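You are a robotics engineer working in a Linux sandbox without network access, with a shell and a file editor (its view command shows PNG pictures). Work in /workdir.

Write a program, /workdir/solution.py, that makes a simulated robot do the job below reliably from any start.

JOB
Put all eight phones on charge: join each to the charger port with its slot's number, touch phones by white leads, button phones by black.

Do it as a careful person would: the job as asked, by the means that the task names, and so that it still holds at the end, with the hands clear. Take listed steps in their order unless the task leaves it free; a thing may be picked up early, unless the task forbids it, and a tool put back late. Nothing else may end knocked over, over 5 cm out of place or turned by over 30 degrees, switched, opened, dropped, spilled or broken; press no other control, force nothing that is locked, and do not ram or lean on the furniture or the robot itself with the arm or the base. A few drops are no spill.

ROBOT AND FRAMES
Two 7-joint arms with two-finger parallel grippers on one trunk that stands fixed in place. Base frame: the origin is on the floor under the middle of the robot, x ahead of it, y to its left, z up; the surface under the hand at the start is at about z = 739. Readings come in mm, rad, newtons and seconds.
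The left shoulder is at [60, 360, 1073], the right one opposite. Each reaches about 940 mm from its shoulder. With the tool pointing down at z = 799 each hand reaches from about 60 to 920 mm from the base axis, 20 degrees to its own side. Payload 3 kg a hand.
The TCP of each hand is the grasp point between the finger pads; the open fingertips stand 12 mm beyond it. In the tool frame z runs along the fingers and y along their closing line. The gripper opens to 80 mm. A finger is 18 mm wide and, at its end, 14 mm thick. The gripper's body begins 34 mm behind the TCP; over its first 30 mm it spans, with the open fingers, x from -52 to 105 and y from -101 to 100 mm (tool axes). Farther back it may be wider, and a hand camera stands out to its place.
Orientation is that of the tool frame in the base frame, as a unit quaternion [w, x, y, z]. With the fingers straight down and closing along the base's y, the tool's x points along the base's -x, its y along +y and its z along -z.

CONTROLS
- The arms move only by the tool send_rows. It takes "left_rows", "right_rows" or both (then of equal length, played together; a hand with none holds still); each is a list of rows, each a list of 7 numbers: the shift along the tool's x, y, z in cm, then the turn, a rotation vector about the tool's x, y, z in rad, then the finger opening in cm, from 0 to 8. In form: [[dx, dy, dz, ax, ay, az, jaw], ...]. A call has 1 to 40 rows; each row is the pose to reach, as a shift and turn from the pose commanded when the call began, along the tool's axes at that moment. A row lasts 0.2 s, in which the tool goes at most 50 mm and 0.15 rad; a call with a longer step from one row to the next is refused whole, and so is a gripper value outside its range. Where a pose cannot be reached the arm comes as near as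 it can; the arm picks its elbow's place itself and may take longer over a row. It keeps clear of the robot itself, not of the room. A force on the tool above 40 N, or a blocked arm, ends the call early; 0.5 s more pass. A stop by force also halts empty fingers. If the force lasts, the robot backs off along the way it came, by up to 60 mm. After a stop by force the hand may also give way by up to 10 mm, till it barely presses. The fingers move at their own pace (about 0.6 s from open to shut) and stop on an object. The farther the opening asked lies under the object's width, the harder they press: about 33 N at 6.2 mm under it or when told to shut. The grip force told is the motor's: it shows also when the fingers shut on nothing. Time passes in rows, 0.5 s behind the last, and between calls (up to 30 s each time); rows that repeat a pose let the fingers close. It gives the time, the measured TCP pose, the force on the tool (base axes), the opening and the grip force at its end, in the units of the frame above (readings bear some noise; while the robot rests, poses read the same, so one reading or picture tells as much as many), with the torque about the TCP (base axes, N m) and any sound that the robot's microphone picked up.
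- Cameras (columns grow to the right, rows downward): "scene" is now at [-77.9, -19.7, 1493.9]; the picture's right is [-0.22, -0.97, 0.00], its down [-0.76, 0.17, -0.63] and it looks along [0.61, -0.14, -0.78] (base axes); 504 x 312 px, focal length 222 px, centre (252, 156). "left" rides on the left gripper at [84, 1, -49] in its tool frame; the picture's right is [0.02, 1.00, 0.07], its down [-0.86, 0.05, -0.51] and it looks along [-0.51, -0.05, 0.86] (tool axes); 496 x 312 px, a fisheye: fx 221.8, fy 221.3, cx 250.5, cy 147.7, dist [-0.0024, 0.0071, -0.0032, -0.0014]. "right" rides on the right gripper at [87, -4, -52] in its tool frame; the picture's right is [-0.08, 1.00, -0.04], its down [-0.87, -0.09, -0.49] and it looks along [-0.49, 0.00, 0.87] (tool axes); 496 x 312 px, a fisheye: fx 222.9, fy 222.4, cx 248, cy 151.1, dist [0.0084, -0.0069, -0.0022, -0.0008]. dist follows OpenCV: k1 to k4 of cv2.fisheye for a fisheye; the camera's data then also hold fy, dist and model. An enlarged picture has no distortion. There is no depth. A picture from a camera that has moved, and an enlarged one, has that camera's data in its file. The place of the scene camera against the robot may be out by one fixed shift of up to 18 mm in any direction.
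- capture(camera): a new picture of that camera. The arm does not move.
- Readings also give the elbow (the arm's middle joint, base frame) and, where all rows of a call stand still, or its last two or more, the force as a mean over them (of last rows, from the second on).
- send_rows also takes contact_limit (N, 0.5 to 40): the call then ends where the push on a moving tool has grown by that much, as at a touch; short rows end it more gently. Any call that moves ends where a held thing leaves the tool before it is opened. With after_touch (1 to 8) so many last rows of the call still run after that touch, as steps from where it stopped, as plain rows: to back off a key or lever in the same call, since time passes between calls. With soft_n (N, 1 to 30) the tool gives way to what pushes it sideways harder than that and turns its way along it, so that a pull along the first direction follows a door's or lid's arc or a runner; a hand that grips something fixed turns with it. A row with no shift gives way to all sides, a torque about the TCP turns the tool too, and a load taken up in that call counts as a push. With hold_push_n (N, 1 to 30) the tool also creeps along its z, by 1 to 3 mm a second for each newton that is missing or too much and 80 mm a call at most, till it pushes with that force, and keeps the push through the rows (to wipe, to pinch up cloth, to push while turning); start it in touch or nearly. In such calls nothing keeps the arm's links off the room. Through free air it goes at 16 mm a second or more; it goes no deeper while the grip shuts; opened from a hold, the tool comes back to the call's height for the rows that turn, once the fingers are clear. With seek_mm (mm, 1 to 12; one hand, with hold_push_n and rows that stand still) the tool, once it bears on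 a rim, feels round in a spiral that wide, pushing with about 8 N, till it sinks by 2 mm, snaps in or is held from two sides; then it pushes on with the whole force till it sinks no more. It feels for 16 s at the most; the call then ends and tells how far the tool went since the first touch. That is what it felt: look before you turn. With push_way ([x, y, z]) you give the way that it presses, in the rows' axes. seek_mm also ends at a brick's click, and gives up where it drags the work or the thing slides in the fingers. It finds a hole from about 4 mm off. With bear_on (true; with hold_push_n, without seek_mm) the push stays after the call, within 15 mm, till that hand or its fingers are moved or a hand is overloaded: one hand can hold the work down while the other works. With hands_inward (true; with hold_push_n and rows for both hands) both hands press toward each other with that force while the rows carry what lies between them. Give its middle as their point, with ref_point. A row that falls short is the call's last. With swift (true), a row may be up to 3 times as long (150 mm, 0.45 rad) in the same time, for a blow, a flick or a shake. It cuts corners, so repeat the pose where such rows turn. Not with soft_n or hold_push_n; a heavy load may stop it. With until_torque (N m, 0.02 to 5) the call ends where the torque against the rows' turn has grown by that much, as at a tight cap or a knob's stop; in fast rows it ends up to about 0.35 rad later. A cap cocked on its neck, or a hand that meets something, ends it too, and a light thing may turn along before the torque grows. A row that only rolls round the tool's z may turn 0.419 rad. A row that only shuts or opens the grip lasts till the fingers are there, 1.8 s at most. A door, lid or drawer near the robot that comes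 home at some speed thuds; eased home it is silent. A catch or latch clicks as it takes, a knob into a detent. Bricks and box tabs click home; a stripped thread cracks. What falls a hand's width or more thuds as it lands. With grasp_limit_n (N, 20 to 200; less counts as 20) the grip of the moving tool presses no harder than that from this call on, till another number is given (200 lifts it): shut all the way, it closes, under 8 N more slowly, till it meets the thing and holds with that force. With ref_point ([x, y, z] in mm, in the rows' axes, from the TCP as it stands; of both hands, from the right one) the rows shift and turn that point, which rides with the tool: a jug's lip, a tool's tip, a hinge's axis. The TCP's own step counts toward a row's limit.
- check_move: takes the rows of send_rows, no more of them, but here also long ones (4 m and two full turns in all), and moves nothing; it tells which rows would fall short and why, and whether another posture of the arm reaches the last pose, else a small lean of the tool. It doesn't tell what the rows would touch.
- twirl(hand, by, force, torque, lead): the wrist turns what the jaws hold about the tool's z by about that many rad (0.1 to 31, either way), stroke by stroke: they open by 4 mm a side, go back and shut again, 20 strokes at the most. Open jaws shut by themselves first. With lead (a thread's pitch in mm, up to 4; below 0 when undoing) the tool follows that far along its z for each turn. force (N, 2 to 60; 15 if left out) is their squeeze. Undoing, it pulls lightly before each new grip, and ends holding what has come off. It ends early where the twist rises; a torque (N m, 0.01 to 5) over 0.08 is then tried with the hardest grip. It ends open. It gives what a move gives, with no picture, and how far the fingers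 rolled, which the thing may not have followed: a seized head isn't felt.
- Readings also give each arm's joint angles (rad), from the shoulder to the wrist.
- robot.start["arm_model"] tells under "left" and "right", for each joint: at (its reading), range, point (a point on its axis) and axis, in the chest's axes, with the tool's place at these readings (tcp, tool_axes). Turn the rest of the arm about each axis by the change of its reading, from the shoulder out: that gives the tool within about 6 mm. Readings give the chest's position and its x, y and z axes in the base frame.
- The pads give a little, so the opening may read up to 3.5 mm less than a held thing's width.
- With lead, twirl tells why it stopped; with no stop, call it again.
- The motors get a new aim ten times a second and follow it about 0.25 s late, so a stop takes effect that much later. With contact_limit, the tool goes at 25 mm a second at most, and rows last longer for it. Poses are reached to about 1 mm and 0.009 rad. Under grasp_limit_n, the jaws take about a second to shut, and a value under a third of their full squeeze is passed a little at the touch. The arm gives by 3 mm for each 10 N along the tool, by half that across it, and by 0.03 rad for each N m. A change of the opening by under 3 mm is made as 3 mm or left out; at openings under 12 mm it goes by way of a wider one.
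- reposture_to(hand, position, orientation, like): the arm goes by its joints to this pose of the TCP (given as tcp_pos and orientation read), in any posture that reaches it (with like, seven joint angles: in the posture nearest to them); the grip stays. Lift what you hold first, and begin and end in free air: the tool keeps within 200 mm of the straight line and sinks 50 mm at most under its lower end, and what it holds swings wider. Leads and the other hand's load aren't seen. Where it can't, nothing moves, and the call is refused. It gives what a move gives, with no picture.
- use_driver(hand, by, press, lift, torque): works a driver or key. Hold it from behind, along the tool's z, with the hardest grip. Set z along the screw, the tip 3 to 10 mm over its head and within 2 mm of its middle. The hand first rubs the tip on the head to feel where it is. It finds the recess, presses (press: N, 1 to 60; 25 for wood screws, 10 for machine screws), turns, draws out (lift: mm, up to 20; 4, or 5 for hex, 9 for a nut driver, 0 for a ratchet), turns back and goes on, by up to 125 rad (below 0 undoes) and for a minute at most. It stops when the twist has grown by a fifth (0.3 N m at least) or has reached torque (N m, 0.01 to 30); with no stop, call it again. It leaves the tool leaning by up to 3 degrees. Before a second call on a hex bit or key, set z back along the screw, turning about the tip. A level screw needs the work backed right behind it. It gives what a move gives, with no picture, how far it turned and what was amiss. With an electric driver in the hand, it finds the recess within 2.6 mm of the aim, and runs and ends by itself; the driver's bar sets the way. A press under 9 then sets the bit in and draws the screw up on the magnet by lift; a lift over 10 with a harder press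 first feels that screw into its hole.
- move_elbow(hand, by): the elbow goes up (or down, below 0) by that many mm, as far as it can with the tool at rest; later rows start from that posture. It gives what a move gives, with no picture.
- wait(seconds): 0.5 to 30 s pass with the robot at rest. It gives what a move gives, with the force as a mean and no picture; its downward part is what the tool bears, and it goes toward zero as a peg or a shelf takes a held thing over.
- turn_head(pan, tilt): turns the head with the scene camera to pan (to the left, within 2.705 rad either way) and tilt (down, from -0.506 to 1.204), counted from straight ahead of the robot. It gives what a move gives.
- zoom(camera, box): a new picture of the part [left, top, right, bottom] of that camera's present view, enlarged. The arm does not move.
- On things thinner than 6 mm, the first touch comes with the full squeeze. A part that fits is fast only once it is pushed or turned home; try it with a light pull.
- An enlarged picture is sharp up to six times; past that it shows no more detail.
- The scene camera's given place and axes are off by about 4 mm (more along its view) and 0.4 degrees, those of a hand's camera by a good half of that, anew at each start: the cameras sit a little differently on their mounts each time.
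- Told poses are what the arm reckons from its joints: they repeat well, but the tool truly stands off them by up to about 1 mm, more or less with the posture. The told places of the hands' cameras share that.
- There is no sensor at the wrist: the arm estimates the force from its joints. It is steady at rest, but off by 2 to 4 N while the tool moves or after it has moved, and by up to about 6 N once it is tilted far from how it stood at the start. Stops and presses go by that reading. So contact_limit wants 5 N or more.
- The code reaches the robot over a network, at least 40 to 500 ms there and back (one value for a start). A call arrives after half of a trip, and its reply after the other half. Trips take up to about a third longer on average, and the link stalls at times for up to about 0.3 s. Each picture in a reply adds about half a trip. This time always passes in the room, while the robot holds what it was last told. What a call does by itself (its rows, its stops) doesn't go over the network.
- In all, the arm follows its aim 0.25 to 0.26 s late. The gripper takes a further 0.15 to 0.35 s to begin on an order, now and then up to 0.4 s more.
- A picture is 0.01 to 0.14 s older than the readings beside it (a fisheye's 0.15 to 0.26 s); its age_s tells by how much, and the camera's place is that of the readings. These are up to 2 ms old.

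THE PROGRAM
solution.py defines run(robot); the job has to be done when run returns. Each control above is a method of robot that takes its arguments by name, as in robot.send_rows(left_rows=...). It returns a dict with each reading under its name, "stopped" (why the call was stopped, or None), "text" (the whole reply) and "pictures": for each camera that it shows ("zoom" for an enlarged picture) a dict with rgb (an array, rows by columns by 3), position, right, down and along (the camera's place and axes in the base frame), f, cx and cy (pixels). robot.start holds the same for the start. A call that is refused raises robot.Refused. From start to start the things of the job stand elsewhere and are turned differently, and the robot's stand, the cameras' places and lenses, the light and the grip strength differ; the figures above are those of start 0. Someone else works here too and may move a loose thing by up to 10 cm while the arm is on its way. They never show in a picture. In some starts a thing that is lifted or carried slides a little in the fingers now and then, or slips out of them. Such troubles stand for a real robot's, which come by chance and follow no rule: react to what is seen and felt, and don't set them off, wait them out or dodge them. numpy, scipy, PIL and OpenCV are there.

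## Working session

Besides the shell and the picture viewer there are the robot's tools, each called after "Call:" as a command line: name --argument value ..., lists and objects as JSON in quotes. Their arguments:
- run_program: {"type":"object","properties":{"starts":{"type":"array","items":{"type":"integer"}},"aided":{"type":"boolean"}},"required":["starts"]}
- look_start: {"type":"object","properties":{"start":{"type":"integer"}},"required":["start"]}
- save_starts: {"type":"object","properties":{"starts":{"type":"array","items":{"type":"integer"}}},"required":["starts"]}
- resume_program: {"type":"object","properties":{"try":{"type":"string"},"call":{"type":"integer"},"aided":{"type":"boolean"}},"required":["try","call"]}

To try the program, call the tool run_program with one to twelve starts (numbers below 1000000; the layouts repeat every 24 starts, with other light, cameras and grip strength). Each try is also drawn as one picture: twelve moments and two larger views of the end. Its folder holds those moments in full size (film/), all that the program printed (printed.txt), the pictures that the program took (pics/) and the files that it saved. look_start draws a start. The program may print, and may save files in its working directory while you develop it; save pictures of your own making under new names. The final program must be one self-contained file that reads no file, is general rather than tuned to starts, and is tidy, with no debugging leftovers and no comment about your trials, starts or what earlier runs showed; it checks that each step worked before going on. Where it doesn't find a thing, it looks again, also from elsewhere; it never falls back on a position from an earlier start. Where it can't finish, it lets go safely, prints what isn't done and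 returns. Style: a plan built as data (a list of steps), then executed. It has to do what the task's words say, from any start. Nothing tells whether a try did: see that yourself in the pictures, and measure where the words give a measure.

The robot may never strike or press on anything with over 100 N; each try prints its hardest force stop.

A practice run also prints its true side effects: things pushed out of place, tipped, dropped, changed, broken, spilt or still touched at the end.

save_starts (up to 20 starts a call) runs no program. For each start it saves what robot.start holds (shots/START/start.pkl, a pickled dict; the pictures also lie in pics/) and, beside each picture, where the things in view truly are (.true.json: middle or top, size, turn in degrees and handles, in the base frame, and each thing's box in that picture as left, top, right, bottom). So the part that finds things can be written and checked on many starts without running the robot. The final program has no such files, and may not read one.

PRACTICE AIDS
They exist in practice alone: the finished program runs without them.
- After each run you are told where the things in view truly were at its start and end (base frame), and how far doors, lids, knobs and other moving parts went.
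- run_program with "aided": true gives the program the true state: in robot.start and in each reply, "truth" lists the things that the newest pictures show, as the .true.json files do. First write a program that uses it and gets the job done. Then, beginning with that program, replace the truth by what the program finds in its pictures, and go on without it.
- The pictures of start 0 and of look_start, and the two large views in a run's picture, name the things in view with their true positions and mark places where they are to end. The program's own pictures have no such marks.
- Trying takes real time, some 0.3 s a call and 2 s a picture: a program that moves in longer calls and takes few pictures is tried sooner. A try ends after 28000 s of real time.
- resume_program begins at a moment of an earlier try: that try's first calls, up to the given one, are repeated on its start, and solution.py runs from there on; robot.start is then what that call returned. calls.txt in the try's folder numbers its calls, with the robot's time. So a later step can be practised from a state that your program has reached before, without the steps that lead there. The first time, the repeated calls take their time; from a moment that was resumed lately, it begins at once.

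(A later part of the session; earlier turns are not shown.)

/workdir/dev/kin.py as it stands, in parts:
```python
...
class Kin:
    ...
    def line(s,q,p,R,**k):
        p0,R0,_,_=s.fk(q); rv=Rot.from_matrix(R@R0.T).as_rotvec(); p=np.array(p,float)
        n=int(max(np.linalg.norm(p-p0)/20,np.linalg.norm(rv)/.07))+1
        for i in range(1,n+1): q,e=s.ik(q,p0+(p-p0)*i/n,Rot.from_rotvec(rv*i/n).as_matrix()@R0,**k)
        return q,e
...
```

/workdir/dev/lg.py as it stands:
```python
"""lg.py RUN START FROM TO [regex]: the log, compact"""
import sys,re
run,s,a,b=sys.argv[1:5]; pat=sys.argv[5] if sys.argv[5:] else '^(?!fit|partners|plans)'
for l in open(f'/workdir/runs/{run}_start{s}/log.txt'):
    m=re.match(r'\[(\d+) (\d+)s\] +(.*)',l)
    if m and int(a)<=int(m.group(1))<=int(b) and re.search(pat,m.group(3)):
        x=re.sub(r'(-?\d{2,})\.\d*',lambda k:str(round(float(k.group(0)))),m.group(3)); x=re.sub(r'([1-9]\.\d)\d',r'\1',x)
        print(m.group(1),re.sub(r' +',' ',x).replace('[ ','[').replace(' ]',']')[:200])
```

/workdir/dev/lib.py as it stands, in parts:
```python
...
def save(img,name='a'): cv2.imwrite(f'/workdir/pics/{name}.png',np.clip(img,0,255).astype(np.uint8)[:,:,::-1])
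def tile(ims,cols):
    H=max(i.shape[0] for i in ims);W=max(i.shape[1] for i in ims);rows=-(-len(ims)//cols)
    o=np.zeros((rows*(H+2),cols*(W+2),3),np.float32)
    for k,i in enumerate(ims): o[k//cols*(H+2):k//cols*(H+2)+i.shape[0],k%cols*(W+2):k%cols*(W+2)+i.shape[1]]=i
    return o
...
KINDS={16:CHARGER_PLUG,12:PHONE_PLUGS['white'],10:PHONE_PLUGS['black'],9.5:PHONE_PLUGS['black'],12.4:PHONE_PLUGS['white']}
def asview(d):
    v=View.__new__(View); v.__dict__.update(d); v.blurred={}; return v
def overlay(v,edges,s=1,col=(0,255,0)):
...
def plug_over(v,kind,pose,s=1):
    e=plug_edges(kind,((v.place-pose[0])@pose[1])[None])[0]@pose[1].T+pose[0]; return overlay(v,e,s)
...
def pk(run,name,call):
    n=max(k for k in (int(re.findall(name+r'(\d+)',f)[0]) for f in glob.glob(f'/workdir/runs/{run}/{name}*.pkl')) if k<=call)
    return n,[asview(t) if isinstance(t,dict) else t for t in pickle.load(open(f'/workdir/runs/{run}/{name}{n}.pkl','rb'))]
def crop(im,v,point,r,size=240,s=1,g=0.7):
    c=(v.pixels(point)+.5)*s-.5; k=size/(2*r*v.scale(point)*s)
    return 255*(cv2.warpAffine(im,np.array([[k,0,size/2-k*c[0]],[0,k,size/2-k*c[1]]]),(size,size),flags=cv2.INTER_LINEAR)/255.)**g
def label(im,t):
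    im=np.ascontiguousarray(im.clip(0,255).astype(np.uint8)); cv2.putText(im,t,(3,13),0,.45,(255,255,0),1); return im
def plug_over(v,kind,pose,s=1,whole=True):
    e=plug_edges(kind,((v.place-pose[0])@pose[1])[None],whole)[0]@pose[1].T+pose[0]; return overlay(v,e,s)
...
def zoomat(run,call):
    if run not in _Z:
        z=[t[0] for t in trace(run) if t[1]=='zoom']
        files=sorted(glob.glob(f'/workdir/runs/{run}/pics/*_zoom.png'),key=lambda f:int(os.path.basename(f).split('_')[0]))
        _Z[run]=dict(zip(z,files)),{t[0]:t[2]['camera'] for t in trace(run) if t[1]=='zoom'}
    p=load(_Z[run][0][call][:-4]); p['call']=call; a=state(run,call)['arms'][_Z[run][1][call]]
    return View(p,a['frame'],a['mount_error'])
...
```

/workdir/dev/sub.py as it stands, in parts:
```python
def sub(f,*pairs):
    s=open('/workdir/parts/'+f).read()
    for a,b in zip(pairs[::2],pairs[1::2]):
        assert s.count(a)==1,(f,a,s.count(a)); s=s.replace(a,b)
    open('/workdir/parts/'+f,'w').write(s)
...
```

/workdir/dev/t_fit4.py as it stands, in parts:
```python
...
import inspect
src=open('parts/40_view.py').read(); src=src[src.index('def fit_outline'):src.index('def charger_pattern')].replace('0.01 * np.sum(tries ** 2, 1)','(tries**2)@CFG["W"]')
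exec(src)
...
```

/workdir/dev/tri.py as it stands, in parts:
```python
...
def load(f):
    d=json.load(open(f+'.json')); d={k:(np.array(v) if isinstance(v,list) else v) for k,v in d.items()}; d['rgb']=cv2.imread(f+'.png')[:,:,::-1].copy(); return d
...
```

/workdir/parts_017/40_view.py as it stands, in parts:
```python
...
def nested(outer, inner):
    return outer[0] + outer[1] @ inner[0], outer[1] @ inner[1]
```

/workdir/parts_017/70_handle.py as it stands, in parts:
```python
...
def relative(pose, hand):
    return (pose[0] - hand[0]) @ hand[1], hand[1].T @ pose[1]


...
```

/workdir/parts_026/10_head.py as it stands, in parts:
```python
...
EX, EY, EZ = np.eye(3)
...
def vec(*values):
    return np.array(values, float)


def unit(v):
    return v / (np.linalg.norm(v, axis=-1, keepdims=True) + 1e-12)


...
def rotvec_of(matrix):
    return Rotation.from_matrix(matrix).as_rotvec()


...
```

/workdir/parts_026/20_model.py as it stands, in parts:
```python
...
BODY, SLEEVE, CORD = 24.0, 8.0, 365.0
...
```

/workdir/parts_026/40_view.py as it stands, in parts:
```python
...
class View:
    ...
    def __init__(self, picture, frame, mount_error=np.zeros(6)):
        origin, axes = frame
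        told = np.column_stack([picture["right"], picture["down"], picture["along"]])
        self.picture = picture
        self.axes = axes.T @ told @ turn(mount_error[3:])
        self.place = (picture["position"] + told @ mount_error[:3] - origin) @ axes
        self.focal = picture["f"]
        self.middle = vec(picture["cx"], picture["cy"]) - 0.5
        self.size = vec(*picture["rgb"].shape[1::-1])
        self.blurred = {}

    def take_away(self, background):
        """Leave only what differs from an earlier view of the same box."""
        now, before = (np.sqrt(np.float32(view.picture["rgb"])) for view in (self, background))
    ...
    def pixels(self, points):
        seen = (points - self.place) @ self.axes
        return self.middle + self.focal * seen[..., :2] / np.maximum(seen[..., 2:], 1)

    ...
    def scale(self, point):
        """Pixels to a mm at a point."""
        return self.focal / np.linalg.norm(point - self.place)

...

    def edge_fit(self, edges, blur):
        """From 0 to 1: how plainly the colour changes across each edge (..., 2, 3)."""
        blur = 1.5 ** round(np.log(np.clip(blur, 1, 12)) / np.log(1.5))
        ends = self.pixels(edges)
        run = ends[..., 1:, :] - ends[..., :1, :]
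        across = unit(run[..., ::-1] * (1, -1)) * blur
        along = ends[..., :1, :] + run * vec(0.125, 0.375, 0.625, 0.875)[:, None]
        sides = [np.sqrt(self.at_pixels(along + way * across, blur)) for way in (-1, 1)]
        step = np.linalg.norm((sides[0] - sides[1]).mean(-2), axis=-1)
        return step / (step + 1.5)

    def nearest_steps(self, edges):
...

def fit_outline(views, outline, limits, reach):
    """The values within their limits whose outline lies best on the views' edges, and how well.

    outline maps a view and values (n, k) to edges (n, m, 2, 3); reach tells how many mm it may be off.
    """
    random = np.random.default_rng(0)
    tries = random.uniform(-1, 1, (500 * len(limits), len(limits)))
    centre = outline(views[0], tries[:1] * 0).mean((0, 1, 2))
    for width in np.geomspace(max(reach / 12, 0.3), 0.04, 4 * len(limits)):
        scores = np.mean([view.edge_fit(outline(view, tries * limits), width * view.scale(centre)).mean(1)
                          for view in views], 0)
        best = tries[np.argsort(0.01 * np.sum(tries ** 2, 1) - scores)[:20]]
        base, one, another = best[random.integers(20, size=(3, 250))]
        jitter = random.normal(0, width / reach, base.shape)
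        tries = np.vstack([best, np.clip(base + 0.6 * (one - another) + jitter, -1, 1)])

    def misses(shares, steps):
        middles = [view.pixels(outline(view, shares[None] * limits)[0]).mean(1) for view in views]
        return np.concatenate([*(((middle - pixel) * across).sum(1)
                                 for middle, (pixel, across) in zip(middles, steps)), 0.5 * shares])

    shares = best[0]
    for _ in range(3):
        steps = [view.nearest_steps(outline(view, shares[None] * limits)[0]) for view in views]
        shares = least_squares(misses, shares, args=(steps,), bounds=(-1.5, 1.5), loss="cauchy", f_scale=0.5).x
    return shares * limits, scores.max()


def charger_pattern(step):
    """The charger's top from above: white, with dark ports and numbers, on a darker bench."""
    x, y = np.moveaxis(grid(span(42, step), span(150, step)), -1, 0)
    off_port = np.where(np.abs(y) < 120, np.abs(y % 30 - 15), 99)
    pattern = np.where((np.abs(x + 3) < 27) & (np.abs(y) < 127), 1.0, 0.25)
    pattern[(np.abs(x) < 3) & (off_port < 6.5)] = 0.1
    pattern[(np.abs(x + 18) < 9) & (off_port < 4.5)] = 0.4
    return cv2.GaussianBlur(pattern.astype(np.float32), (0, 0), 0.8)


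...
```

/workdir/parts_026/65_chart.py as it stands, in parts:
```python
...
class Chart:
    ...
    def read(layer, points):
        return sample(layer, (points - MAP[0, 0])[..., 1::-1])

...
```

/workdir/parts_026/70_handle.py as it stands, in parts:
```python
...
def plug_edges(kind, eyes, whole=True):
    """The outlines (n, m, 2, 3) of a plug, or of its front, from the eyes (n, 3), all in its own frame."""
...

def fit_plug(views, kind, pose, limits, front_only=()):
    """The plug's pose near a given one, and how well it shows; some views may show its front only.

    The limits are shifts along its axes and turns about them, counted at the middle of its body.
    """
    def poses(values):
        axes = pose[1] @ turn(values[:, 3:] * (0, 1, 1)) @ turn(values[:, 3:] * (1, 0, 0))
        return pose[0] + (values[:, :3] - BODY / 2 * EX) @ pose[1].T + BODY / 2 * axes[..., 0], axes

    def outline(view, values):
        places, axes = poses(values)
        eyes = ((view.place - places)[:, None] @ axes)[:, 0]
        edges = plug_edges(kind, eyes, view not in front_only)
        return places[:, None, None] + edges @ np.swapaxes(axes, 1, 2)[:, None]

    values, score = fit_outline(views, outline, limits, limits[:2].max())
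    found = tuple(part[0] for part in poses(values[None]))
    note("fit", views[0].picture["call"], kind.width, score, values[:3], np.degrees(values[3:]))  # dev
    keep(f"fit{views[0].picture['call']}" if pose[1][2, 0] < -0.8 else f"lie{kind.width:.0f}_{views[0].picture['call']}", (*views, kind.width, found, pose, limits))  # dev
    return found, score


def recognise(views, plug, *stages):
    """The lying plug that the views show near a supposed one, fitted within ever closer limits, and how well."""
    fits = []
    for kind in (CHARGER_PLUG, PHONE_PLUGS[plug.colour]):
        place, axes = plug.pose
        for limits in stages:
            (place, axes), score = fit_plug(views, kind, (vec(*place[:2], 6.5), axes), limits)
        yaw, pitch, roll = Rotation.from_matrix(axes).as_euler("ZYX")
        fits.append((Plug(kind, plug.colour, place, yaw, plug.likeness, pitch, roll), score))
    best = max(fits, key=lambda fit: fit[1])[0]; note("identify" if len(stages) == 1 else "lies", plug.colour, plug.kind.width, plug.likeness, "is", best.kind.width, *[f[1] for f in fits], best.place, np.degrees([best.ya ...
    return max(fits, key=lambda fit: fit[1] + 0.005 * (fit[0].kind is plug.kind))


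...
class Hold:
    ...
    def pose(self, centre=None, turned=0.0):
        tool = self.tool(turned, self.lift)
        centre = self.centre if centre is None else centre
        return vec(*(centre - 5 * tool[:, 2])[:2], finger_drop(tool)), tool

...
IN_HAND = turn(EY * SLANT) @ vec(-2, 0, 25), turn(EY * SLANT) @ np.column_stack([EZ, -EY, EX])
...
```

View /workdir/pics/a.png

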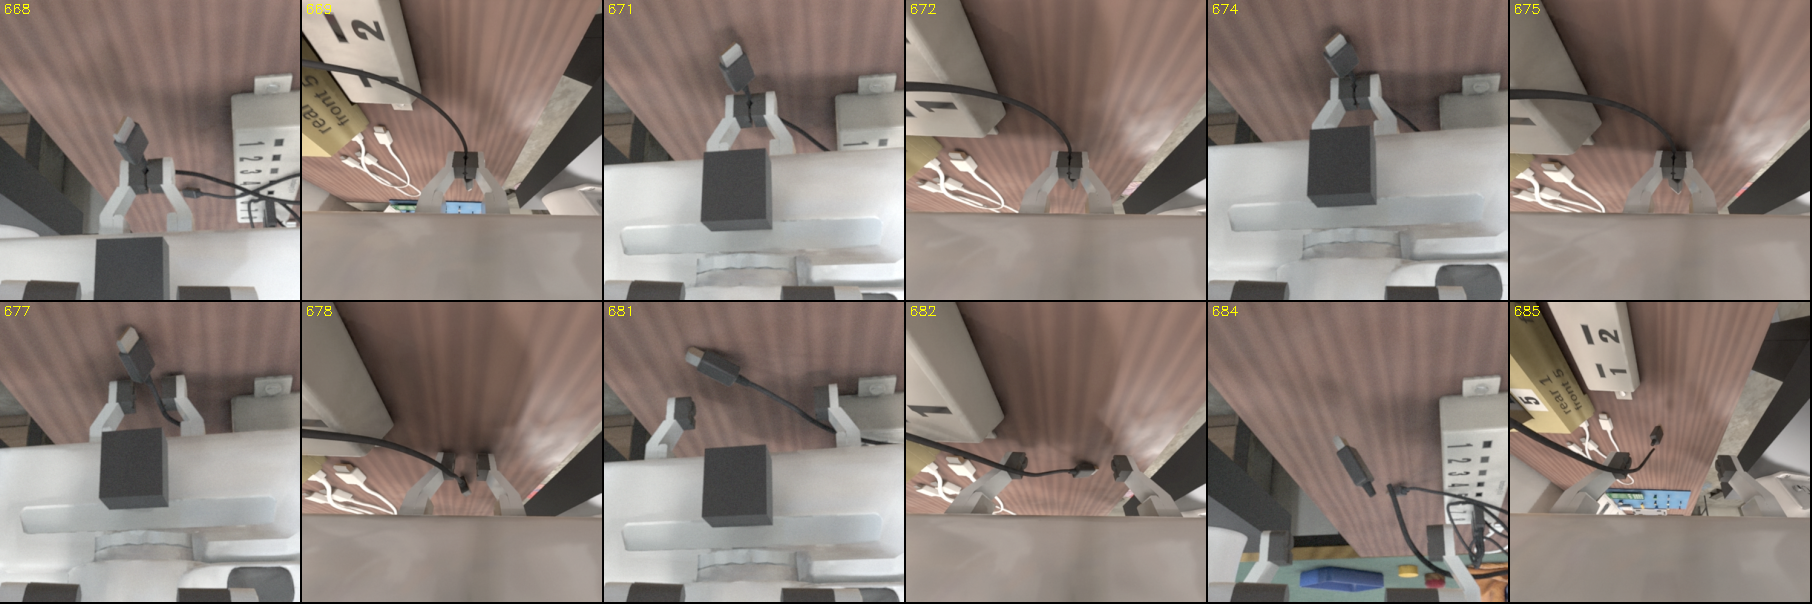

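```bash
cd /workdir && cat runs/026_start*/log.txt | grep 'no route' | awk '{print $5}' | sort | uniq -c; grep -c 'no route 0' runs/026_start*/log.txt | tr '\n' ' '; echo; python dev/sum.py 026 26 32 38 39 40 41 42 43 45 | cut -c1-330; cat dev/mkset.py
```

```text
      1 0
      5 12
     34 20
      3 5
runs/026_start26/log.txt:0 runs/026_start32/log.txt:0 runs/026_start38/log.txt:0 runs/026_start39/log.txt:0 runs/026_start40/log.txt:0 runs/026_start41/log.txt:0 runs/026_start42/log.txt:0 runs/026_start43/log.txt:0 runs/026_start44/log.txt:0 runs/026_start45/log.txt:0 runs/026_start46/log.txt:0 runs/026_start47/log.txt:1 
26 (2737s): #8@39 C P #7@199 C P #6@359 m C UNPLUG@506 HEARD@514 !515:END ROLLED@555 C P #5@689 m C P #4@905 C P2 #3@1077 r C P #2@1237 m C ROLLED@1397 P #1@1444 sm C ROLLED@1630 P
32 (2591s): #8@39 C P #7@219 C P #6@380 m C P #5@593 m ROLLED@668 C2 P #4@819 C2 r !1020:NOGO s P #3@1141 m C P #2@1340 m C P #1@1546 m SHORT@1572 m r C ROLLED@1738 REFUSED@1746 P
38 (2493s): #8@39 C P #7@205 C P #6@363 m C P #5@571 m HEARD@635 !666:READY !713:READY !760:READY !808:READY !855:READY !902:READY #4@902 m C P #3@1091 m C P #2@1291 m C ROLLED@1448 REFUSED@1457 P #1@1496 s C P
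39 (2808s): #8@39 m C P #7@245 C P #6@400 m !651:NOGO m C P #5@870 m C P #4@1074 C4 P #3@1280 REFUSED@1331+ C P #2@1437 m REFUSED@1543 r C r P #1@1650 m C P
40 (2189s): #8@30 C P #7@190 m C P #6@364 m C P #5@566 m C P #4@764 r C2 P #3@940 m ROLLED@998 r C5 P #2@1204 m r C2 P #1@1437 m C ROLLED@1592 REFUSED@1601 P
41 (3108s): #8@39 r C P #7@209 C P #6@367 REFUSED@389 m r C P #5@576 m C P #4@782 m !801:HOLD m C P #3@992 mm ROLLED@1073+ C2 r !1227:NOGO HEARD@1242+ ssss UNPLUG@1367 !1377:END REFUSED@1447 C r P2 #2@1572 m REFUSED@1675 C P #1@1783 mm C P
42 (3094s): #8@34 C3 P #7@229 C P #6@389 m C P #5@594 mmm ROLLED@725 C4 P #4@904 C STOPPED@989 !989:right arm met someth HEARD@990+ UNPLUG@1010 !1019:END mm C P2 #3@1258 m !1328:KIND m !1349:HOLD C P #2@1507 m C !1689:NOGO HEARD@1703 s ROLLED@1750+ !1786:NOGO r !1908:NOGO !1979:NOGO P #1@2064 ss C ROLLED@2282 REFUSED@2291 P
43 (2957s): #8@39 r C P #7@209 C P #6@369 m C P #5@581 m r C P #4@799 r C2 r !989:NOGO s !1026:MET s !1051:MET s !1071:MET s !1191:NOGO ROLLED@1228 REFUSED@1237 P #3@1276 m C2 STOPPED@1428 HEARD@1428 !1428:right arm met someth ROLLED@1451 r P #2@1502 m r PRESS@1631 ROLLED@1670 REFUSED@1679 P2 #1@1719 mm C P
45 (2856s): #8@39 C P #7@203 C P #6@362 m C P #5@572 mmm C P #4@855 C P #3@1013 m C P #2@1220 m r C P #1@1423 m C ROLLED@1582 REFUSED@1590 r P2
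"""labelled first and second sights of insertions that were seated by the first probe"""
exec(open('/workdir/dev/lib.py').read())
out=[]
for f in sorted(glob.glob(f'/workdir/runs/{sys.argv[1]}_start*/log.txt')):
    run=f.split('/')[-2]; cur=None; T=[t for t in trace(run) if 'right_tcp_pos' in t[3]]
    for l in open(f):
        m=re.match(r'\[(\d+) \d+s\] +(.*)',l)
        if not m: continue
        c,x=m.groups()
        if x.startswith('watch'): cur=[]; P=0
        if cur is None: continue
        m=re.match(r'fit (\d+) (\S+) (\S+)',x)
        if m and not P: cur.append(int(m[1])); sc=float(m[3])
        P+=x.startswith('probe')
        if x.startswith(('SEATED','SETBACK')) and cur:
            ok=x[2]=='A' and P==1 and sc>0.28
            o,A=state(run,cur[0])['arms']['right']['frame']
            def tool(c):
                r=[t for t in T if t[0]<c][-1][3]; return (vec(*r['right_tcp_pos'])-o)@A,A.T@Rotation.from_quat(np.roll(r['right_orientation'],-1)).as_matrix()
            held=relative(pk(run,'fit',cur[-1])[1][-3],tool(cur[-1])) if ok else None
            out.append((run,cur[0],cur[-1],tool(cur[0]),tool(cur[-1]),held)); cur=None
pickle.dump(out,open(f'dev/set{sys.argv[1]}.pkl','wb'))
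H=np.array([np.r_[relative(o[5],IN_HAND)[0]-12*relative(o[5],IN_HAND)[1][:,0]+12*EX,np.degrees(rotvec_of(relative(o[5],IN_HAND)[1]))] for o in out if o[5]])
print(len(out),len(H)); print(np.percentile(H,[0,2,10,50,90,98,100],axis=0))
```

```bash
cd /workdir && python - <<'E'
exec(open('dev/sub.py').read())
sub('40_view.py',
'''        self.blurred = {}

    def take_away''','''        self.blurred = {}
        self.keen = False   # whether faint edges count nearly as much as strong ones

    def take_away''',
'''    def edge_fit(self, edges, blur):
        """From 0 to 1: how plainly the colour changes across each edge (..., 2, 3)."""
        blur = 1.5 ** round(np.log(np.clip(blur, 1, 12)) / np.log(1.5))
''','''    def edge_fit(self, edges, width):
        """From 0 to 1: how plainly the colour changes within so many mm of each edge (n, m, 2, 3)."""
        blur = max(width, 0.2 * self.keen) * self.scale(edges.mean((0, 1, 2)))
        blur = 1.5 ** round(np.log(np.clip(blur, 1, 12)) / np.log(1.5))
''',
'''        return step / (step + 1.5)
''','''        return step ** 2 / (step ** 2 + 0.25) if self.keen else step / (step + 1.5)
''',
'''def fit_outline(views, outline, limits, reach):''','''def fit_outline(views, outline, limits, reach, doubts=0.01):''',
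'''reach tells how many mm it may be off.
''','''reach tells how many mm it may be off;
    doubts tell how much worse each value counts at its limit.
''',
'''    centre = outline(views[0], tries[:1] * 0).mean((0, 1, 2))
''','',
'''        scores = np.mean([view.edge_fit(outline(view, tries * limits), width * view.scale(centre)).mean(1)
                          for view in views], 0)
        best = tries[np.argsort(0.01 * np.sum(tries ** 2, 1) - scores)[:20]]
''','''        scores = np.mean([view.edge_fit(outline(view, tries * limits), width).mean(1) for view in views], 0)
        best = tries[np.argsort(np.sum(doubts * tries ** 2, 1) - scores)[:20]]
''')
sub('70_handle.py',
'def fit_plug(views, kind, pose, limits, front_only=()):','def fit_plug(views, kind, pose, limits, doubts=0.01, front_only=()):',
'fit_outline(views, outline, limits, limits[:2].max())','fit_outline(views, outline, limits, limits[:2].max(), doubts)')
E
sed -i 's/v.blurred={}; return v/v.blurred={}; v.keen=d.get("keen",False); return v/' dev/lib.py
cat > dev/t_fit5.py <<'E'
exec(open('/workdir/dev/lib.py').read())
from multiprocessing import Pool
note=lambda *a:None
S=pickle.load(open('dev/set026.pkl','rb'))
def err(f,t,k): return np.linalg.norm(f[0]+k.pin*f[1][:,0]-t[0]-k.pin*t[1][:,0]),np.degrees(rotvec_of(t[1].T@f[1])[1])
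def two(views,k,pose,roll):
    for v in views: v.keen=True
    f1,s1=fit_plug(views[:1],k,pose,vec(11,3.5,0,roll,0,.1),vec(.05,.01,.01,.01,.01,.03))
    return fit_plug(views,k,f1,vec(2.5,.3,12,0,.6,.01),vec(.01,.01,.3,.01,.3,.01),views[1:])
def work(a):
    run,c0,c1,t0,t1,held=a
    *views,w,found,pose,lim=pk(run,'fit',c0)[1]; k=KINDS[w]
    f,sc=two(views,k,pose,lim[3]); h=relative(f,t0)
    *views,w,found,pose,lim2=pk(run,'fit',c1)[1]
    g,sc2=two(views,k,nested(t1,h),lim[3]); 
    d=(g[0]+k.pin*g[1][:,0])-(found[0]+k.pin*found[1][:,0])
    return (*err(f,nested(t0,held or IN_HAND),k),sc,*err(g,nested(t1,held or h),k),sc2,held is not None,w,*d)
if __name__=='__main__':
  t=time.time()
  with Pool(2) as p: R=np.array(p.map(work,S))
  print(time.time()-t); lab=R[:,6]>0
  for name,o in (('first',0),('second',3)):
    gross=(R[:,o]>np.where(lab|(o>0),2.5,6))|(abs(R[:,o+1])>np.where(lab|(o>0),8,14))
    print(name,len(R),'gross',gross[lab].sum(),gross[~lab].sum(),'tip',np.percentile(R[lab&~gross,o],[50,90]),'pitch',np.percentile(abs(R[lab&~gross,o+1]),[50,90]),'score',np.percentile(R[~gross,o+2],[0,2,50]))
    print('   ',' '.join(f'{s[0][9:]}:{s[1+(o>0)]}({r[o]:.1f},{r[o+1]:.0f},{r[o+2]:.2f})' for s,g,r in zip(S,gross,R) if g))
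  for w in (16,12.5,9.5): print(w,np.percentile(R[lab&(R[:,7]==w),8:],[5,50,95],axis=0).T.ravel())
E
python dev/t_fit5.py
```

```text
84.35506391525269
first 195 gross 3 2 tip [0.58 1.03] pitch [0.94 3.7 ] score [0.57 0.65 0.79]
    32:1528(1.3,-9,0.70) 42:885(5.8,4,0.60) 43:1484(0.6,11,0.65) 44:2527(6.8,4,0.68) 47:2014(7.9,-16,0.60)
second 195 gross 11 7 tip [0.03 0.48] pitch [0.1  1.93] score [0.57 0.63 0.8 ]
    32:711(4.7,3,0.57) 32:1531(0.9,-10,0.71) 38:1277(4.3,-7,0.74) 39:1266(0.3,8,0.66) 41:691(2.9,-8,0.75) 41:978(0.3,-9,0.70) 41:1210(6.4,7,0.51) 41:2005(0.8,-9,0.71) 42:888(5.2,4,0.59) 42:1231(2.8,-2,0.69) 42:2051(0.7,-8,0.68) 43:869(4.0,-5,0.76) 43:1487(0.7,10,0.67) 44:1388(0.6,8,0.72) 45:1409(0.8,-10,0.68) 47:2018(9.1,15,0.65) 47:2307(2.6,-1,0.52) 47:2742(4.0,6,0.66)
16 [-0.16 -0.    0.11 -0.03  0.    0.08 -0.09 -0.    0.09]
12.5 [-0.66 -0.04  0.27 -0.22  0.    0.13 -0.91 -0.01  0.39]
9.5 [-0.15  0.    0.46 -0.1  -0.    0.28 -0.07 -0.    0.13]
```

```bash
cd /workdir && cat > dev/t_fit6.py <<'E'
exec(open('/workdir/dev/t_fit5.py').read().split("if __name__")[0])
ims=[]
for a in sys.argv[1:]:
    s,c=a.split(':'); run,c0,c1,t0,t1,held=[x for x in S if x[0].endswith('t'+s) and x[2]==int(c)][0]
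    *views,w,found,pose,lim=pk(run,'fit',c0)[1]; k=KINDS[w]
    f,sc=two(views,k,pose,lim[3]); h=relative(f,t0)
    *views,w,found,pose,lim2=pk(run,'fit',c1)[1]
    g,sc2=two(views,k,nested(t1,h),lim[3])
    raw=zoomat(run,c1+1); raw.place=views[1].place
    for v in (views[0],raw):
        im=plug_over(v,k,g,2)
        e=plug_edges(k,((v.place-found[0])@found[1])[None])[0]@found[1].T+found[0]
        for p,q in (v.pixels(e)+.5)*2-.5: cv2.line(im,tuple(int(x) for x in p),tuple(int(x) for x in q),(255,0,0),1,cv2.LINE_AA)
        ims.append(label(crop(im,v,found[0]-8*found[1][:,0],26,230,2),a))
save(tile(ims,8))
E
python dev/t_fit6.py 32:711 32:1531 38:1277 41:691 41:1210 42:888 42:1231 43:869 45:1409 47:2018 47:2742 41:978
```

```text
(no output)
```

View /workdir/pics/a.png

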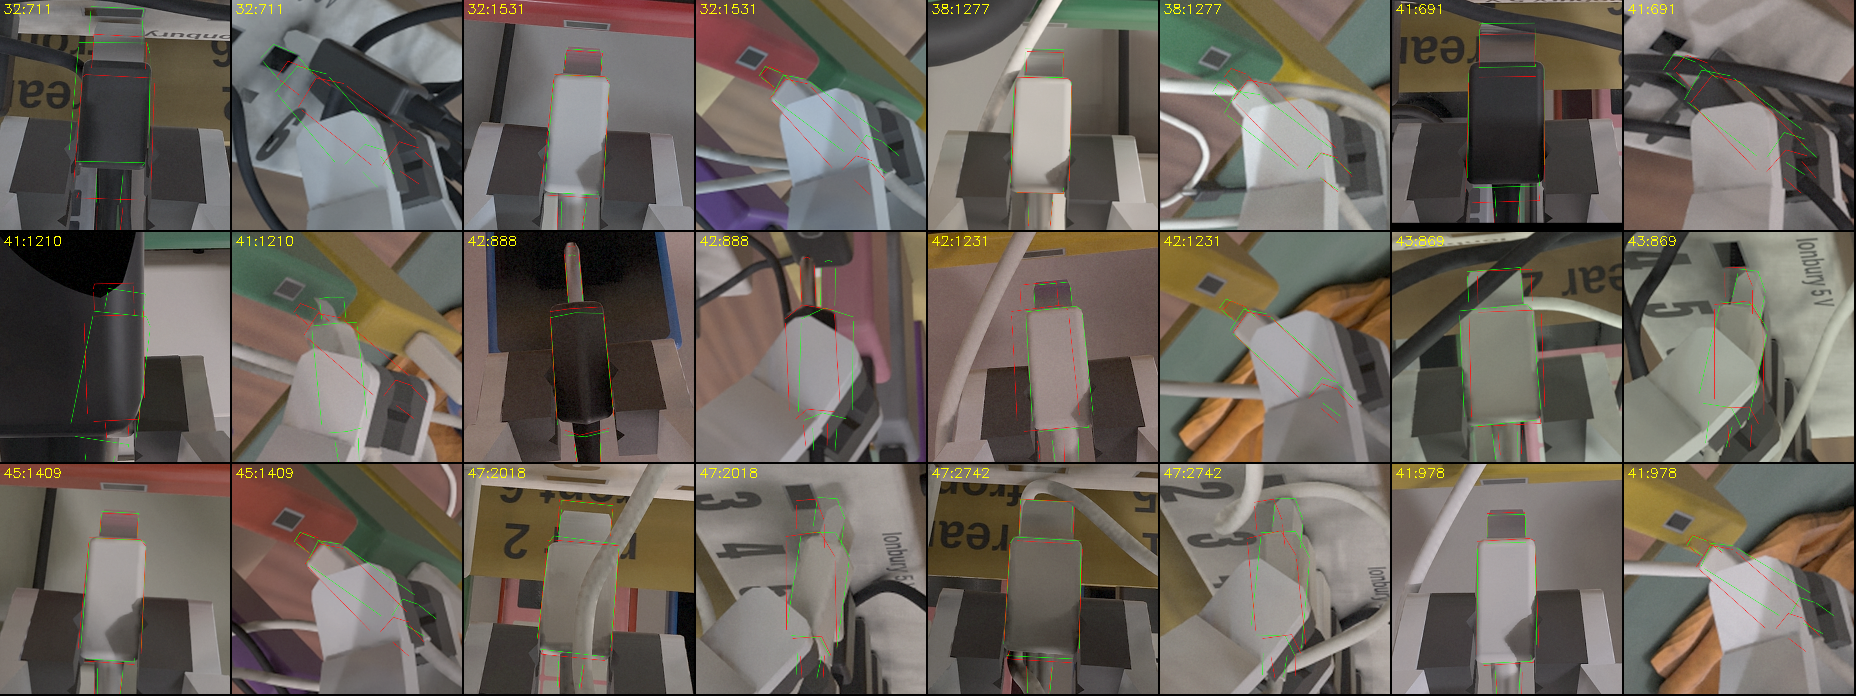

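```bash
cd /workdir && cat > dev/t_fit7.py <<'E'
exec(open('/workdir/dev/t_fit5.py').read().split("if __name__")[0])
for a in sys.argv[1:]:
    s,c=a.split(':'); c=int(c); run,c0,c1,t0,t1,held=[x for x in S if x[0].endswith('t'+s) and c in x[1:3]][0]
    roll=pk(run,'fit',c0)[1][-1][3]
    *views,w,found,pose,lim=pk(run,'fit',c)[1]; k=KINDS[w]
    t=nested(t0 if c==c0 else t1,held)
    for v in views: v.keen=True
    f1,s1=fit_plug(views[:1],k,pose,vec(11,3.5,0,roll,0,.1),vec(.05,.01,.01,.01,.01,.03))
    g,sc=two(views,k,pose,roll)
    n,sn=fit_plug(views,k,t,vec(1,.5,1,0,.05,.02),0.01,views[1:])
    n1,sn1=fit_plug(views[:1],k,t,vec(1,.5,0,0,0,.02),0.01)
    rel=lambda p:np.r_[relative(p,pose)[0],np.degrees(rotvec_of(relative(p,pose)[1]))].round(1)
    print(a,w,roll,'own',round(s1,2),rel(f1),'true',round(sn1,2),'| both',round(sc,2),rel(g),'true',round(sn,2),rel(n))
E
python dev/t_fit7.py 32:711 42:885 42:888 38:1277 45:1409 41:978 32:1531 43:1487 44:1388
```

```text
Traceback (most recent call last):
  File "/workdir/dev/t_fit7.py", line 6, in <module>
    t=nested(t0 if c==c0 else t1,held)
  File "/workdir/parts/10_head.py", line 76, in nested
    return outer[0] + outer[1] @ inner[0], outer[1] @ inner[1]
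                                 ~~~~~^^^
TypeError: 'NoneType' object is not subscriptable
```

```bash
cd /workdir && sed -i 's/t=nested(t0 if c==c0 else t1,held)/t=nested(t0 if c==c0 else t1,held) if held else found/' dev/t_fit7.py; python dev/t_fit7.py 32:711 42:885 42:888 38:1277 45:1409 41:978 32:1531 43:1487 44:1388; python dev/lg.py 026 32 690 745 'fit|closed|probe|SEAT'
```

```text
32:711 16 0.0 own 0.48 [ 7.1  1.7 -0.   0.   0.   5.3] true 0.53 | both 0.53 [ 7.3  1.8 -0.7 -0.1  2.6  5.3] true 0.6 [  1.5   0.7  -2.4  -0.  -10.4  -1.4]
42:885 9.5 0.84 own 0.75 [-2.7 -1.3  0.  44.3  0.3  0.8] true 0.72 | both 0.6 [-2.8 -1.3  0.4 44.3  0.5  0.7] true 0.75 [-3.4 -1.5  4.3 32.2 -8.1  2.4]
42:888 9.5 0.84 own 0.83 [ 0.7 -0.3  0.  36.3  0.1  0.3] true 0.82 | both 0.79 [ 0.8 -0.4 -0.1 36.3 -0.3  0.7] true 0.84 [-0.2 -0.4 -0.4  6.7 -2.4  1.5]
38:1277 12.5 0.0 own 0.82 [ 0.6 -0.  -0.   0.  -0.  -0.1] true 0.82 | both 0.74 [ 0.5  0.2  3.3 -0.  -6.5  0.4] true 0.71 [ 0.6 -0.1 -0.2 -0.   1.1 -0.2]
45:1409 12.5 0.0 own 0.79 [1.  0.1 0.  0.  0.  0.1] true 0.78 | both 0.68 [ 1.3  0.1 -0.   0.  -0.1  0.1] true 0.66 [ 1.2  0.1 -0.1  0.   0.3  0.1]
41:978 12.5 0.0 own 0.75 [ 0.7 -0.1  0.  -0.  -0.  -1.4] true 0.74 | both 0.7 [  0.2  -0.1  -0.7  -0.1 -11.9  -1.3] true 0.68 [ 0.4 -0.1  0.1  0.  -3.9 -0.3]
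32:1531 12.5 0.0 own 0.77 [ 0.8 -0.1 -0.   0.   0.   0.1] true 0.77 | both 0.71 [ 0.7 -0.3 -1.1  0.  -7.2  0.1] true 0.66 [ 0.7 -0.2 -0.6  0.   0.6 -0. ]
43:1487 12.5 0.0 own 0.73 [ 0.   0.6  0.   0.  -0.   0.5] true 0.73 | both 0.61 [-0.3  0.5 -2.  -0.   1.9  0.3] true 0.62 [-0.3  0.5 -2.   0.   1.7 -0.3]
44:1388 12.5 0.0 own 0.8 [ 0.3  0.5  0.  -0.   0.   0.5] true 0.78 | both 0.72 [ 0.3  0.5  0.8 -0.   3.6  0.2] true 0.72 [ 0.5  0.5  0.1  0.  -4.   0.4]
708 fit 707 16 0.44 [-2.5 -0.73 -1.8] [-0. 1.8 2.0]
708 fit 707 16 0.42 [5.2 -0.16 -13] [-0. -25 0.7]
712 fit 711 16 0.30 [1.3 0.49 -3.1] [0. -6.1 -0.83]
715 probe (0, 0) -2.8 [-3.2 2.1 12] [0.47 0.62 2.8]
719 fit 718 16 0.34 [-2.4 0.12 -3.8] [0. 1.3 -0.17]
719 fit 718 16 0.49 [1.6 0.51 -9.0] [0. -9.2 -1.5]
722 fit 721 16 0.46 [-0.58 -0.47 0.35] [-0. 1.6 0.18]
722 fit 721 16 0.39 [-2.7 -1.6 -8.0] [0. -24 2.8]
725 fit 724 16 0.47 [0.31 0.46 0.57] [0. -0.84 -0.73]
731 probe (0, 0) 3.0 [-2.6 -3.9 6.5] [0.22 -0.19 -3.0]
734 SEATED 16 (0, 0) 8.5 9.2 [-0.15 -0.17 -8.5]
```

```bash
cd /workdir && python - <<'E'
exec(open('dev/sub.py').read())
sub('70_handle.py','limits[:2].max(), doubts','limits[:3].max(), doubts')
E
python dev/t_fit5.py
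cat > dev/t_fit8.py <<'E'
src=open('/workdir/dev/t_fit5.py').read().split("if __name__")
exec(src[0])
def two(views,k,pose,roll):
    for v in views: v.keen=True
    f1,s1=fit_plug(views[:1],k,pose,vec(11,3.5,0,roll,0,.1),vec(.05,.01,.01,.01,.01,.03))
    f2,s2=fit_plug(views,k,f1,vec(2.5,.3,12,0,.6,.01),vec(.01,.01,.3,.01,.3,.01),views[1:])
    return max((fit_plug(views,k,p,vec(1.5,1,1.5,roll/3,.06,.04),0.01,views[1:]) for p in (f2,pose)),key=lambda f:f[1])
exec("if __name__"+src[1])
E
python dev/t_fit8.py
```

```text
84.18921399116516
first 195 gross 9 3 tip [0.57 1.  ] pitch [0.87 3.79] score [0.57 0.63 0.78]
    32:1528(1.7,-12,0.70) 38:1198(0.5,9,0.58) 42:885(5.8,4,0.60) 42:2239(5.1,1,0.65) 43:486(2.2,10,0.86) 43:1484(0.6,11,0.65) 44:1763(3.8,-2,0.66) 44:2527(6.8,4,0.69) 45:997(0.4,-8,0.70) 45:1615(6.5,-14,0.62) 47:2014(7.8,-19,0.60) 47:3252(9.1,-23,0.58)
second 195 gross 16 9 tip [0.04 0.49] pitch [0.1  2.18] score [0.46 0.59 0.8 ]
    26:1144(5.8,19,0.51) 32:711(6.5,1,0.54) 32:1531(0.9,-11,0.71) 38:1277(4.3,-7,0.74) 39:1144(4.4,-2,0.87) 39:1266(0.3,8,0.66) 39:1765(5.2,16,0.63) 41:691(3.8,-1,0.76) 41:978(3.5,-13,0.69) 41:2005(0.8,-9,0.71) 42:888(5.2,4,0.59) 42:1231(2.6,-4,0.69) 42:1420(5.8,8,0.71) 42:2243(3.7,1,0.67) 43:869(5.7,3,0.74) 43:1487(0.7,10,0.67) 44:2325(6.0,8,0.70) 45:1000(0.3,-8,0.72) 45:1541(2.2,-11,0.66) 45:1619(9.1,11,0.74) 47:2018(5.1,5,0.57) 47:2307(2.6,-1,0.52) 47:2742(4.0,5,0.66) 47:3256(5.9,-28,0.63) 47:3396(4.1,5,0.70)
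16 [-0.68 -0.    3.76 -0.15 -0.    0.16 -0.42 -0.    0.49]
12.5 [-1.24 -0.04  0.27 -0.21  0.    0.23 -0.59 -0.    0.23]
9.5 [-0.05  0.    0.57 -0.23 -0.    0.25 -0.07 -0.    0.04]
186.21509647369385
first 195 gross 9 3 tip [0.55 1.01] pitch [0.91 3.24] score [0.57 0.64 0.8 ]
    32:1528(1.1,-10,0.70) 41:687(3.2,-1,0.84) 42:885(3.7,0,0.64) 42:2239(5.0,1,0.65) 43:486(2.2,10,0.86) 43:1260(1.2,-8,0.78) 43:1484(0.5,11,0.65) 44:1763(3.8,-2,0.66) 44:2527(6.8,4,0.69) 45:1615(7.5,-17,0.63) 47:2014(9.0,-24,0.58) 47:3252(10.9,-27,0.64)
second 195 gross 9 8 tip [0.02 0.45] pitch [0.09 1.96] score [0.57 0.62 0.8 ]
    32:711(6.2,-1,0.55) 32:1531(0.8,-12,0.71) 38:1277(4.3,-7,0.74) 39:1144(4.7,-2,0.89) 41:691(3.8,-1,0.76) 41:978(0.3,-8,0.70) 41:1210(6.4,7,0.53) 41:2005(0.8,-9,0.71) 42:1231(2.6,-3,0.69) 42:1494(0.6,-9,0.70) 42:2243(3.7,1,0.70) 43:869(3.9,-4,0.76) 43:1487(0.7,11,0.67) 45:1619(10.0,14,0.74) 47:2018(5.0,9,0.57) 47:2742(4.0,6,0.66) 47:3256(6.6,-21,0.65)
16 [-0.41 -0.    0.17 -0.03 -0.    0.15 -0.3  -0.    0.09]
12.5 [-0.69 -0.04  0.17 -0.07  0.    0.16 -0.85 -0.01  0.27]
9.5 [-0.17 -0.    0.27 -0.23  0.    0.28 -0.09 -0.    0.06]
```

```bash
cd /workdir && python - <<'E'
exec(open('dev/sub.py').read())
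sub('70_handle.py','limits[:3].max(), doubts','limits[:2].max(), doubts')
E
cat > dev/t_fit8.py <<'E'
src=open('/workdir/dev/t_fit5.py').read().split("if __name__")
exec(src[0])
C=eval(f'dict({sys.argv[1]})')
s=open('parts/40_view.py').read(); exec(s[s.index('def fit_outline'):s.index('def charger_pattern')].replace('500 * len',f'{C["n"]} * len'))
s=open('parts/70_handle.py').read(); s=s[s.index('def fit_plug'):s.index('def recognise')]
if C.get('ray'): s=s.replace('(values[:, :3] - BODY / 2 * EX) @ pose[1].T','(values[:, :3] - BODY / 2 * EX) @ np.array([*pose[1].T[:2], unit(pose[0]-views[0].place)])')
exec(s)
def two(views,k,pose,roll):
    for v in views: v.keen=True
    f1,s1=fit_plug(views[:1],k,pose,vec(11,3.5,C.get('z1',0),roll,0,.1),vec(.05,.01,.05,.01,.01,.03))
    f2=fit_plug(views,k,f1,vec(C['x2'],.3,12,0,.6,.01),vec(.01,.01,C.get('w',.3),.01,C.get('w',.3),.01),views[1:])
    if not C.get('fine'): return f2
    return max((fit_plug(views,k,p,vec(1.5,1,1.5,roll/3,.06,.04),0.01,views[1:]) for p in (f2[0],pose)),key=lambda f:f[1])
exec("if __name__"+src[1].split('  for w in')[0])
E
python dev/t_fit8.py "n=1200,ray=1,x2=1.5"; python dev/t_fit8.py "n=1200,ray=1,x2=1.5,z1=6"
```

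```text
122.97231197357178
first 195 gross 4 3 tip [0.57 1.04] pitch [0.9  3.23] score [0.62 0.65 0.79]
    32:1528(1.5,-12,0.69) 42:574(2.9,-0,0.81) 43:1260(1.2,-8,0.77) 43:1484(0.6,11,0.64) 44:2527(6.8,4,0.68) 47:2014(7.8,-19,0.60) 47:2304(6.9,3,0.57)
second 195 gross 7 6 tip [0.03 0.52] pitch [0.1  2.24] score [0.47 0.62 0.8 ]
    32:711(5.0,1,0.53) 32:1531(0.8,-11,0.71) 41:691(2.8,-7,0.76) 41:2005(0.8,-9,0.72) 42:1231(2.8,-3,0.69) 42:1494(0.6,-9,0.70) 42:2051(0.7,-8,0.68) 43:869(4.0,-5,0.76) 43:1487(0.7,10,0.67) 45:1409(0.8,-9,0.68) 47:2018(9.3,18,0.65) 47:2307(8.2,10,0.60) 47:2742(4.1,6,0.66)
117.27011370658875
first 195 gross 6 5 tip [0.59 0.99] pitch [0.82 3.58] score [0.64 0.65 0.79]
    32:1528(1.2,-9,0.69) 40:673(3.6,-3,0.86) 42:574(2.1,9,0.74) 43:1164(2.8,-14,0.75) 43:1260(2.5,-12,0.75) 43:1484(5.8,4,0.58) 44:958(1.3,-18,0.75) 44:2527(7.1,4,0.66) 45:997(0.4,-8,0.74) 47:2014(12.1,9,0.68) 47:2304(6.8,3,0.57)
second 195 gross 11 8 tip [0.04 0.5 ] pitch [0.12 3.1 ] score [0.54 0.63 0.8 ]
    26:1222(4.3,-15,0.72) 32:711(7.6,-16,0.78) 32:891(0.8,-9,0.76) 32:1531(0.9,-12,0.71) 39:1840(1.6,-11,0.70) 41:691(3.8,-1,0.76) 41:978(0.4,-9,0.70) 41:2005(0.8,-9,0.72) 42:1231(3.3,-14,0.68) 42:1494(0.6,-9,0.70) 43:869(4.1,-6,0.76) 43:969(2.5,3,0.57) 43:1263(1.5,-18,0.76) 44:2325(0.5,14,0.75) 45:1000(0.3,-8,0.73) 45:1409(0.8,-10,0.67) 47:2307(8.3,10,0.61) 47:2742(4.1,6,0.66) 47:3396(6.4,-3,0.77)
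```

```bash
cd /workdir && sed -i "s/C.get('w',.3),.01,C.get('w',.3)/C.get('wz',.3),.01,C.get('w',.3)/" dev/t_fit8.py; python dev/t_fit8.py "n=1200,ray=1,x2=1.5,w=0.7"; python dev/mkset.py 026
```

```text
110.99087953567505
first 195 gross 5 3 tip [0.6  1.07] pitch [0.99 3.8 ] score [0.62 0.64 0.79]
    32:1528(1.2,-9,0.69) 40:673(4.6,2,0.86) 41:687(3.2,-1,0.83) 43:486(2.2,10,0.87) 43:1484(0.6,11,0.64) 44:2527(6.8,4,0.68) 47:2014(8.0,-16,0.60) 47:2304(6.7,0,0.57)
second 195 gross 7 6 tip [0.03 0.46] pitch [0.09 1.81] score [0.54 0.62 0.8 ]
    32:711(5.0,1,0.53) 32:1531(0.9,-11,0.71) 41:691(3.8,-1,0.76) 41:978(0.3,-9,0.70) 41:2005(0.8,-9,0.72) 42:1231(2.9,-1,0.68) 43:869(4.0,-6,0.76) 43:1487(0.7,10,0.67) 44:1388(0.5,8,0.72) 45:1409(0.7,-9,0.67) 47:2018(4.3,3,0.56) 47:2307(8.5,13,0.60) 47:2742(3.5,4,0.66)
195 159
[[-4.52 -2.09 -6.62 -0.04 -9.11 -1.72]
 [-1.82 -1.84 -3.94 -0.03 -8.63 -1.46]
 [-1.01 -1.25 -2.99 -0.01 -6.26 -0.63]
 [ 0.19 -0.1  -0.54  0.   -1.76  0.1 ]
 [ 1.96  0.8   2.15  0.03  2.41  1.12]
 [ 3.94  1.4   3.79  0.05  5.34  1.6 ]
 [ 5.03  1.5   4.95 32.26 16.75  2.2 ]]
```

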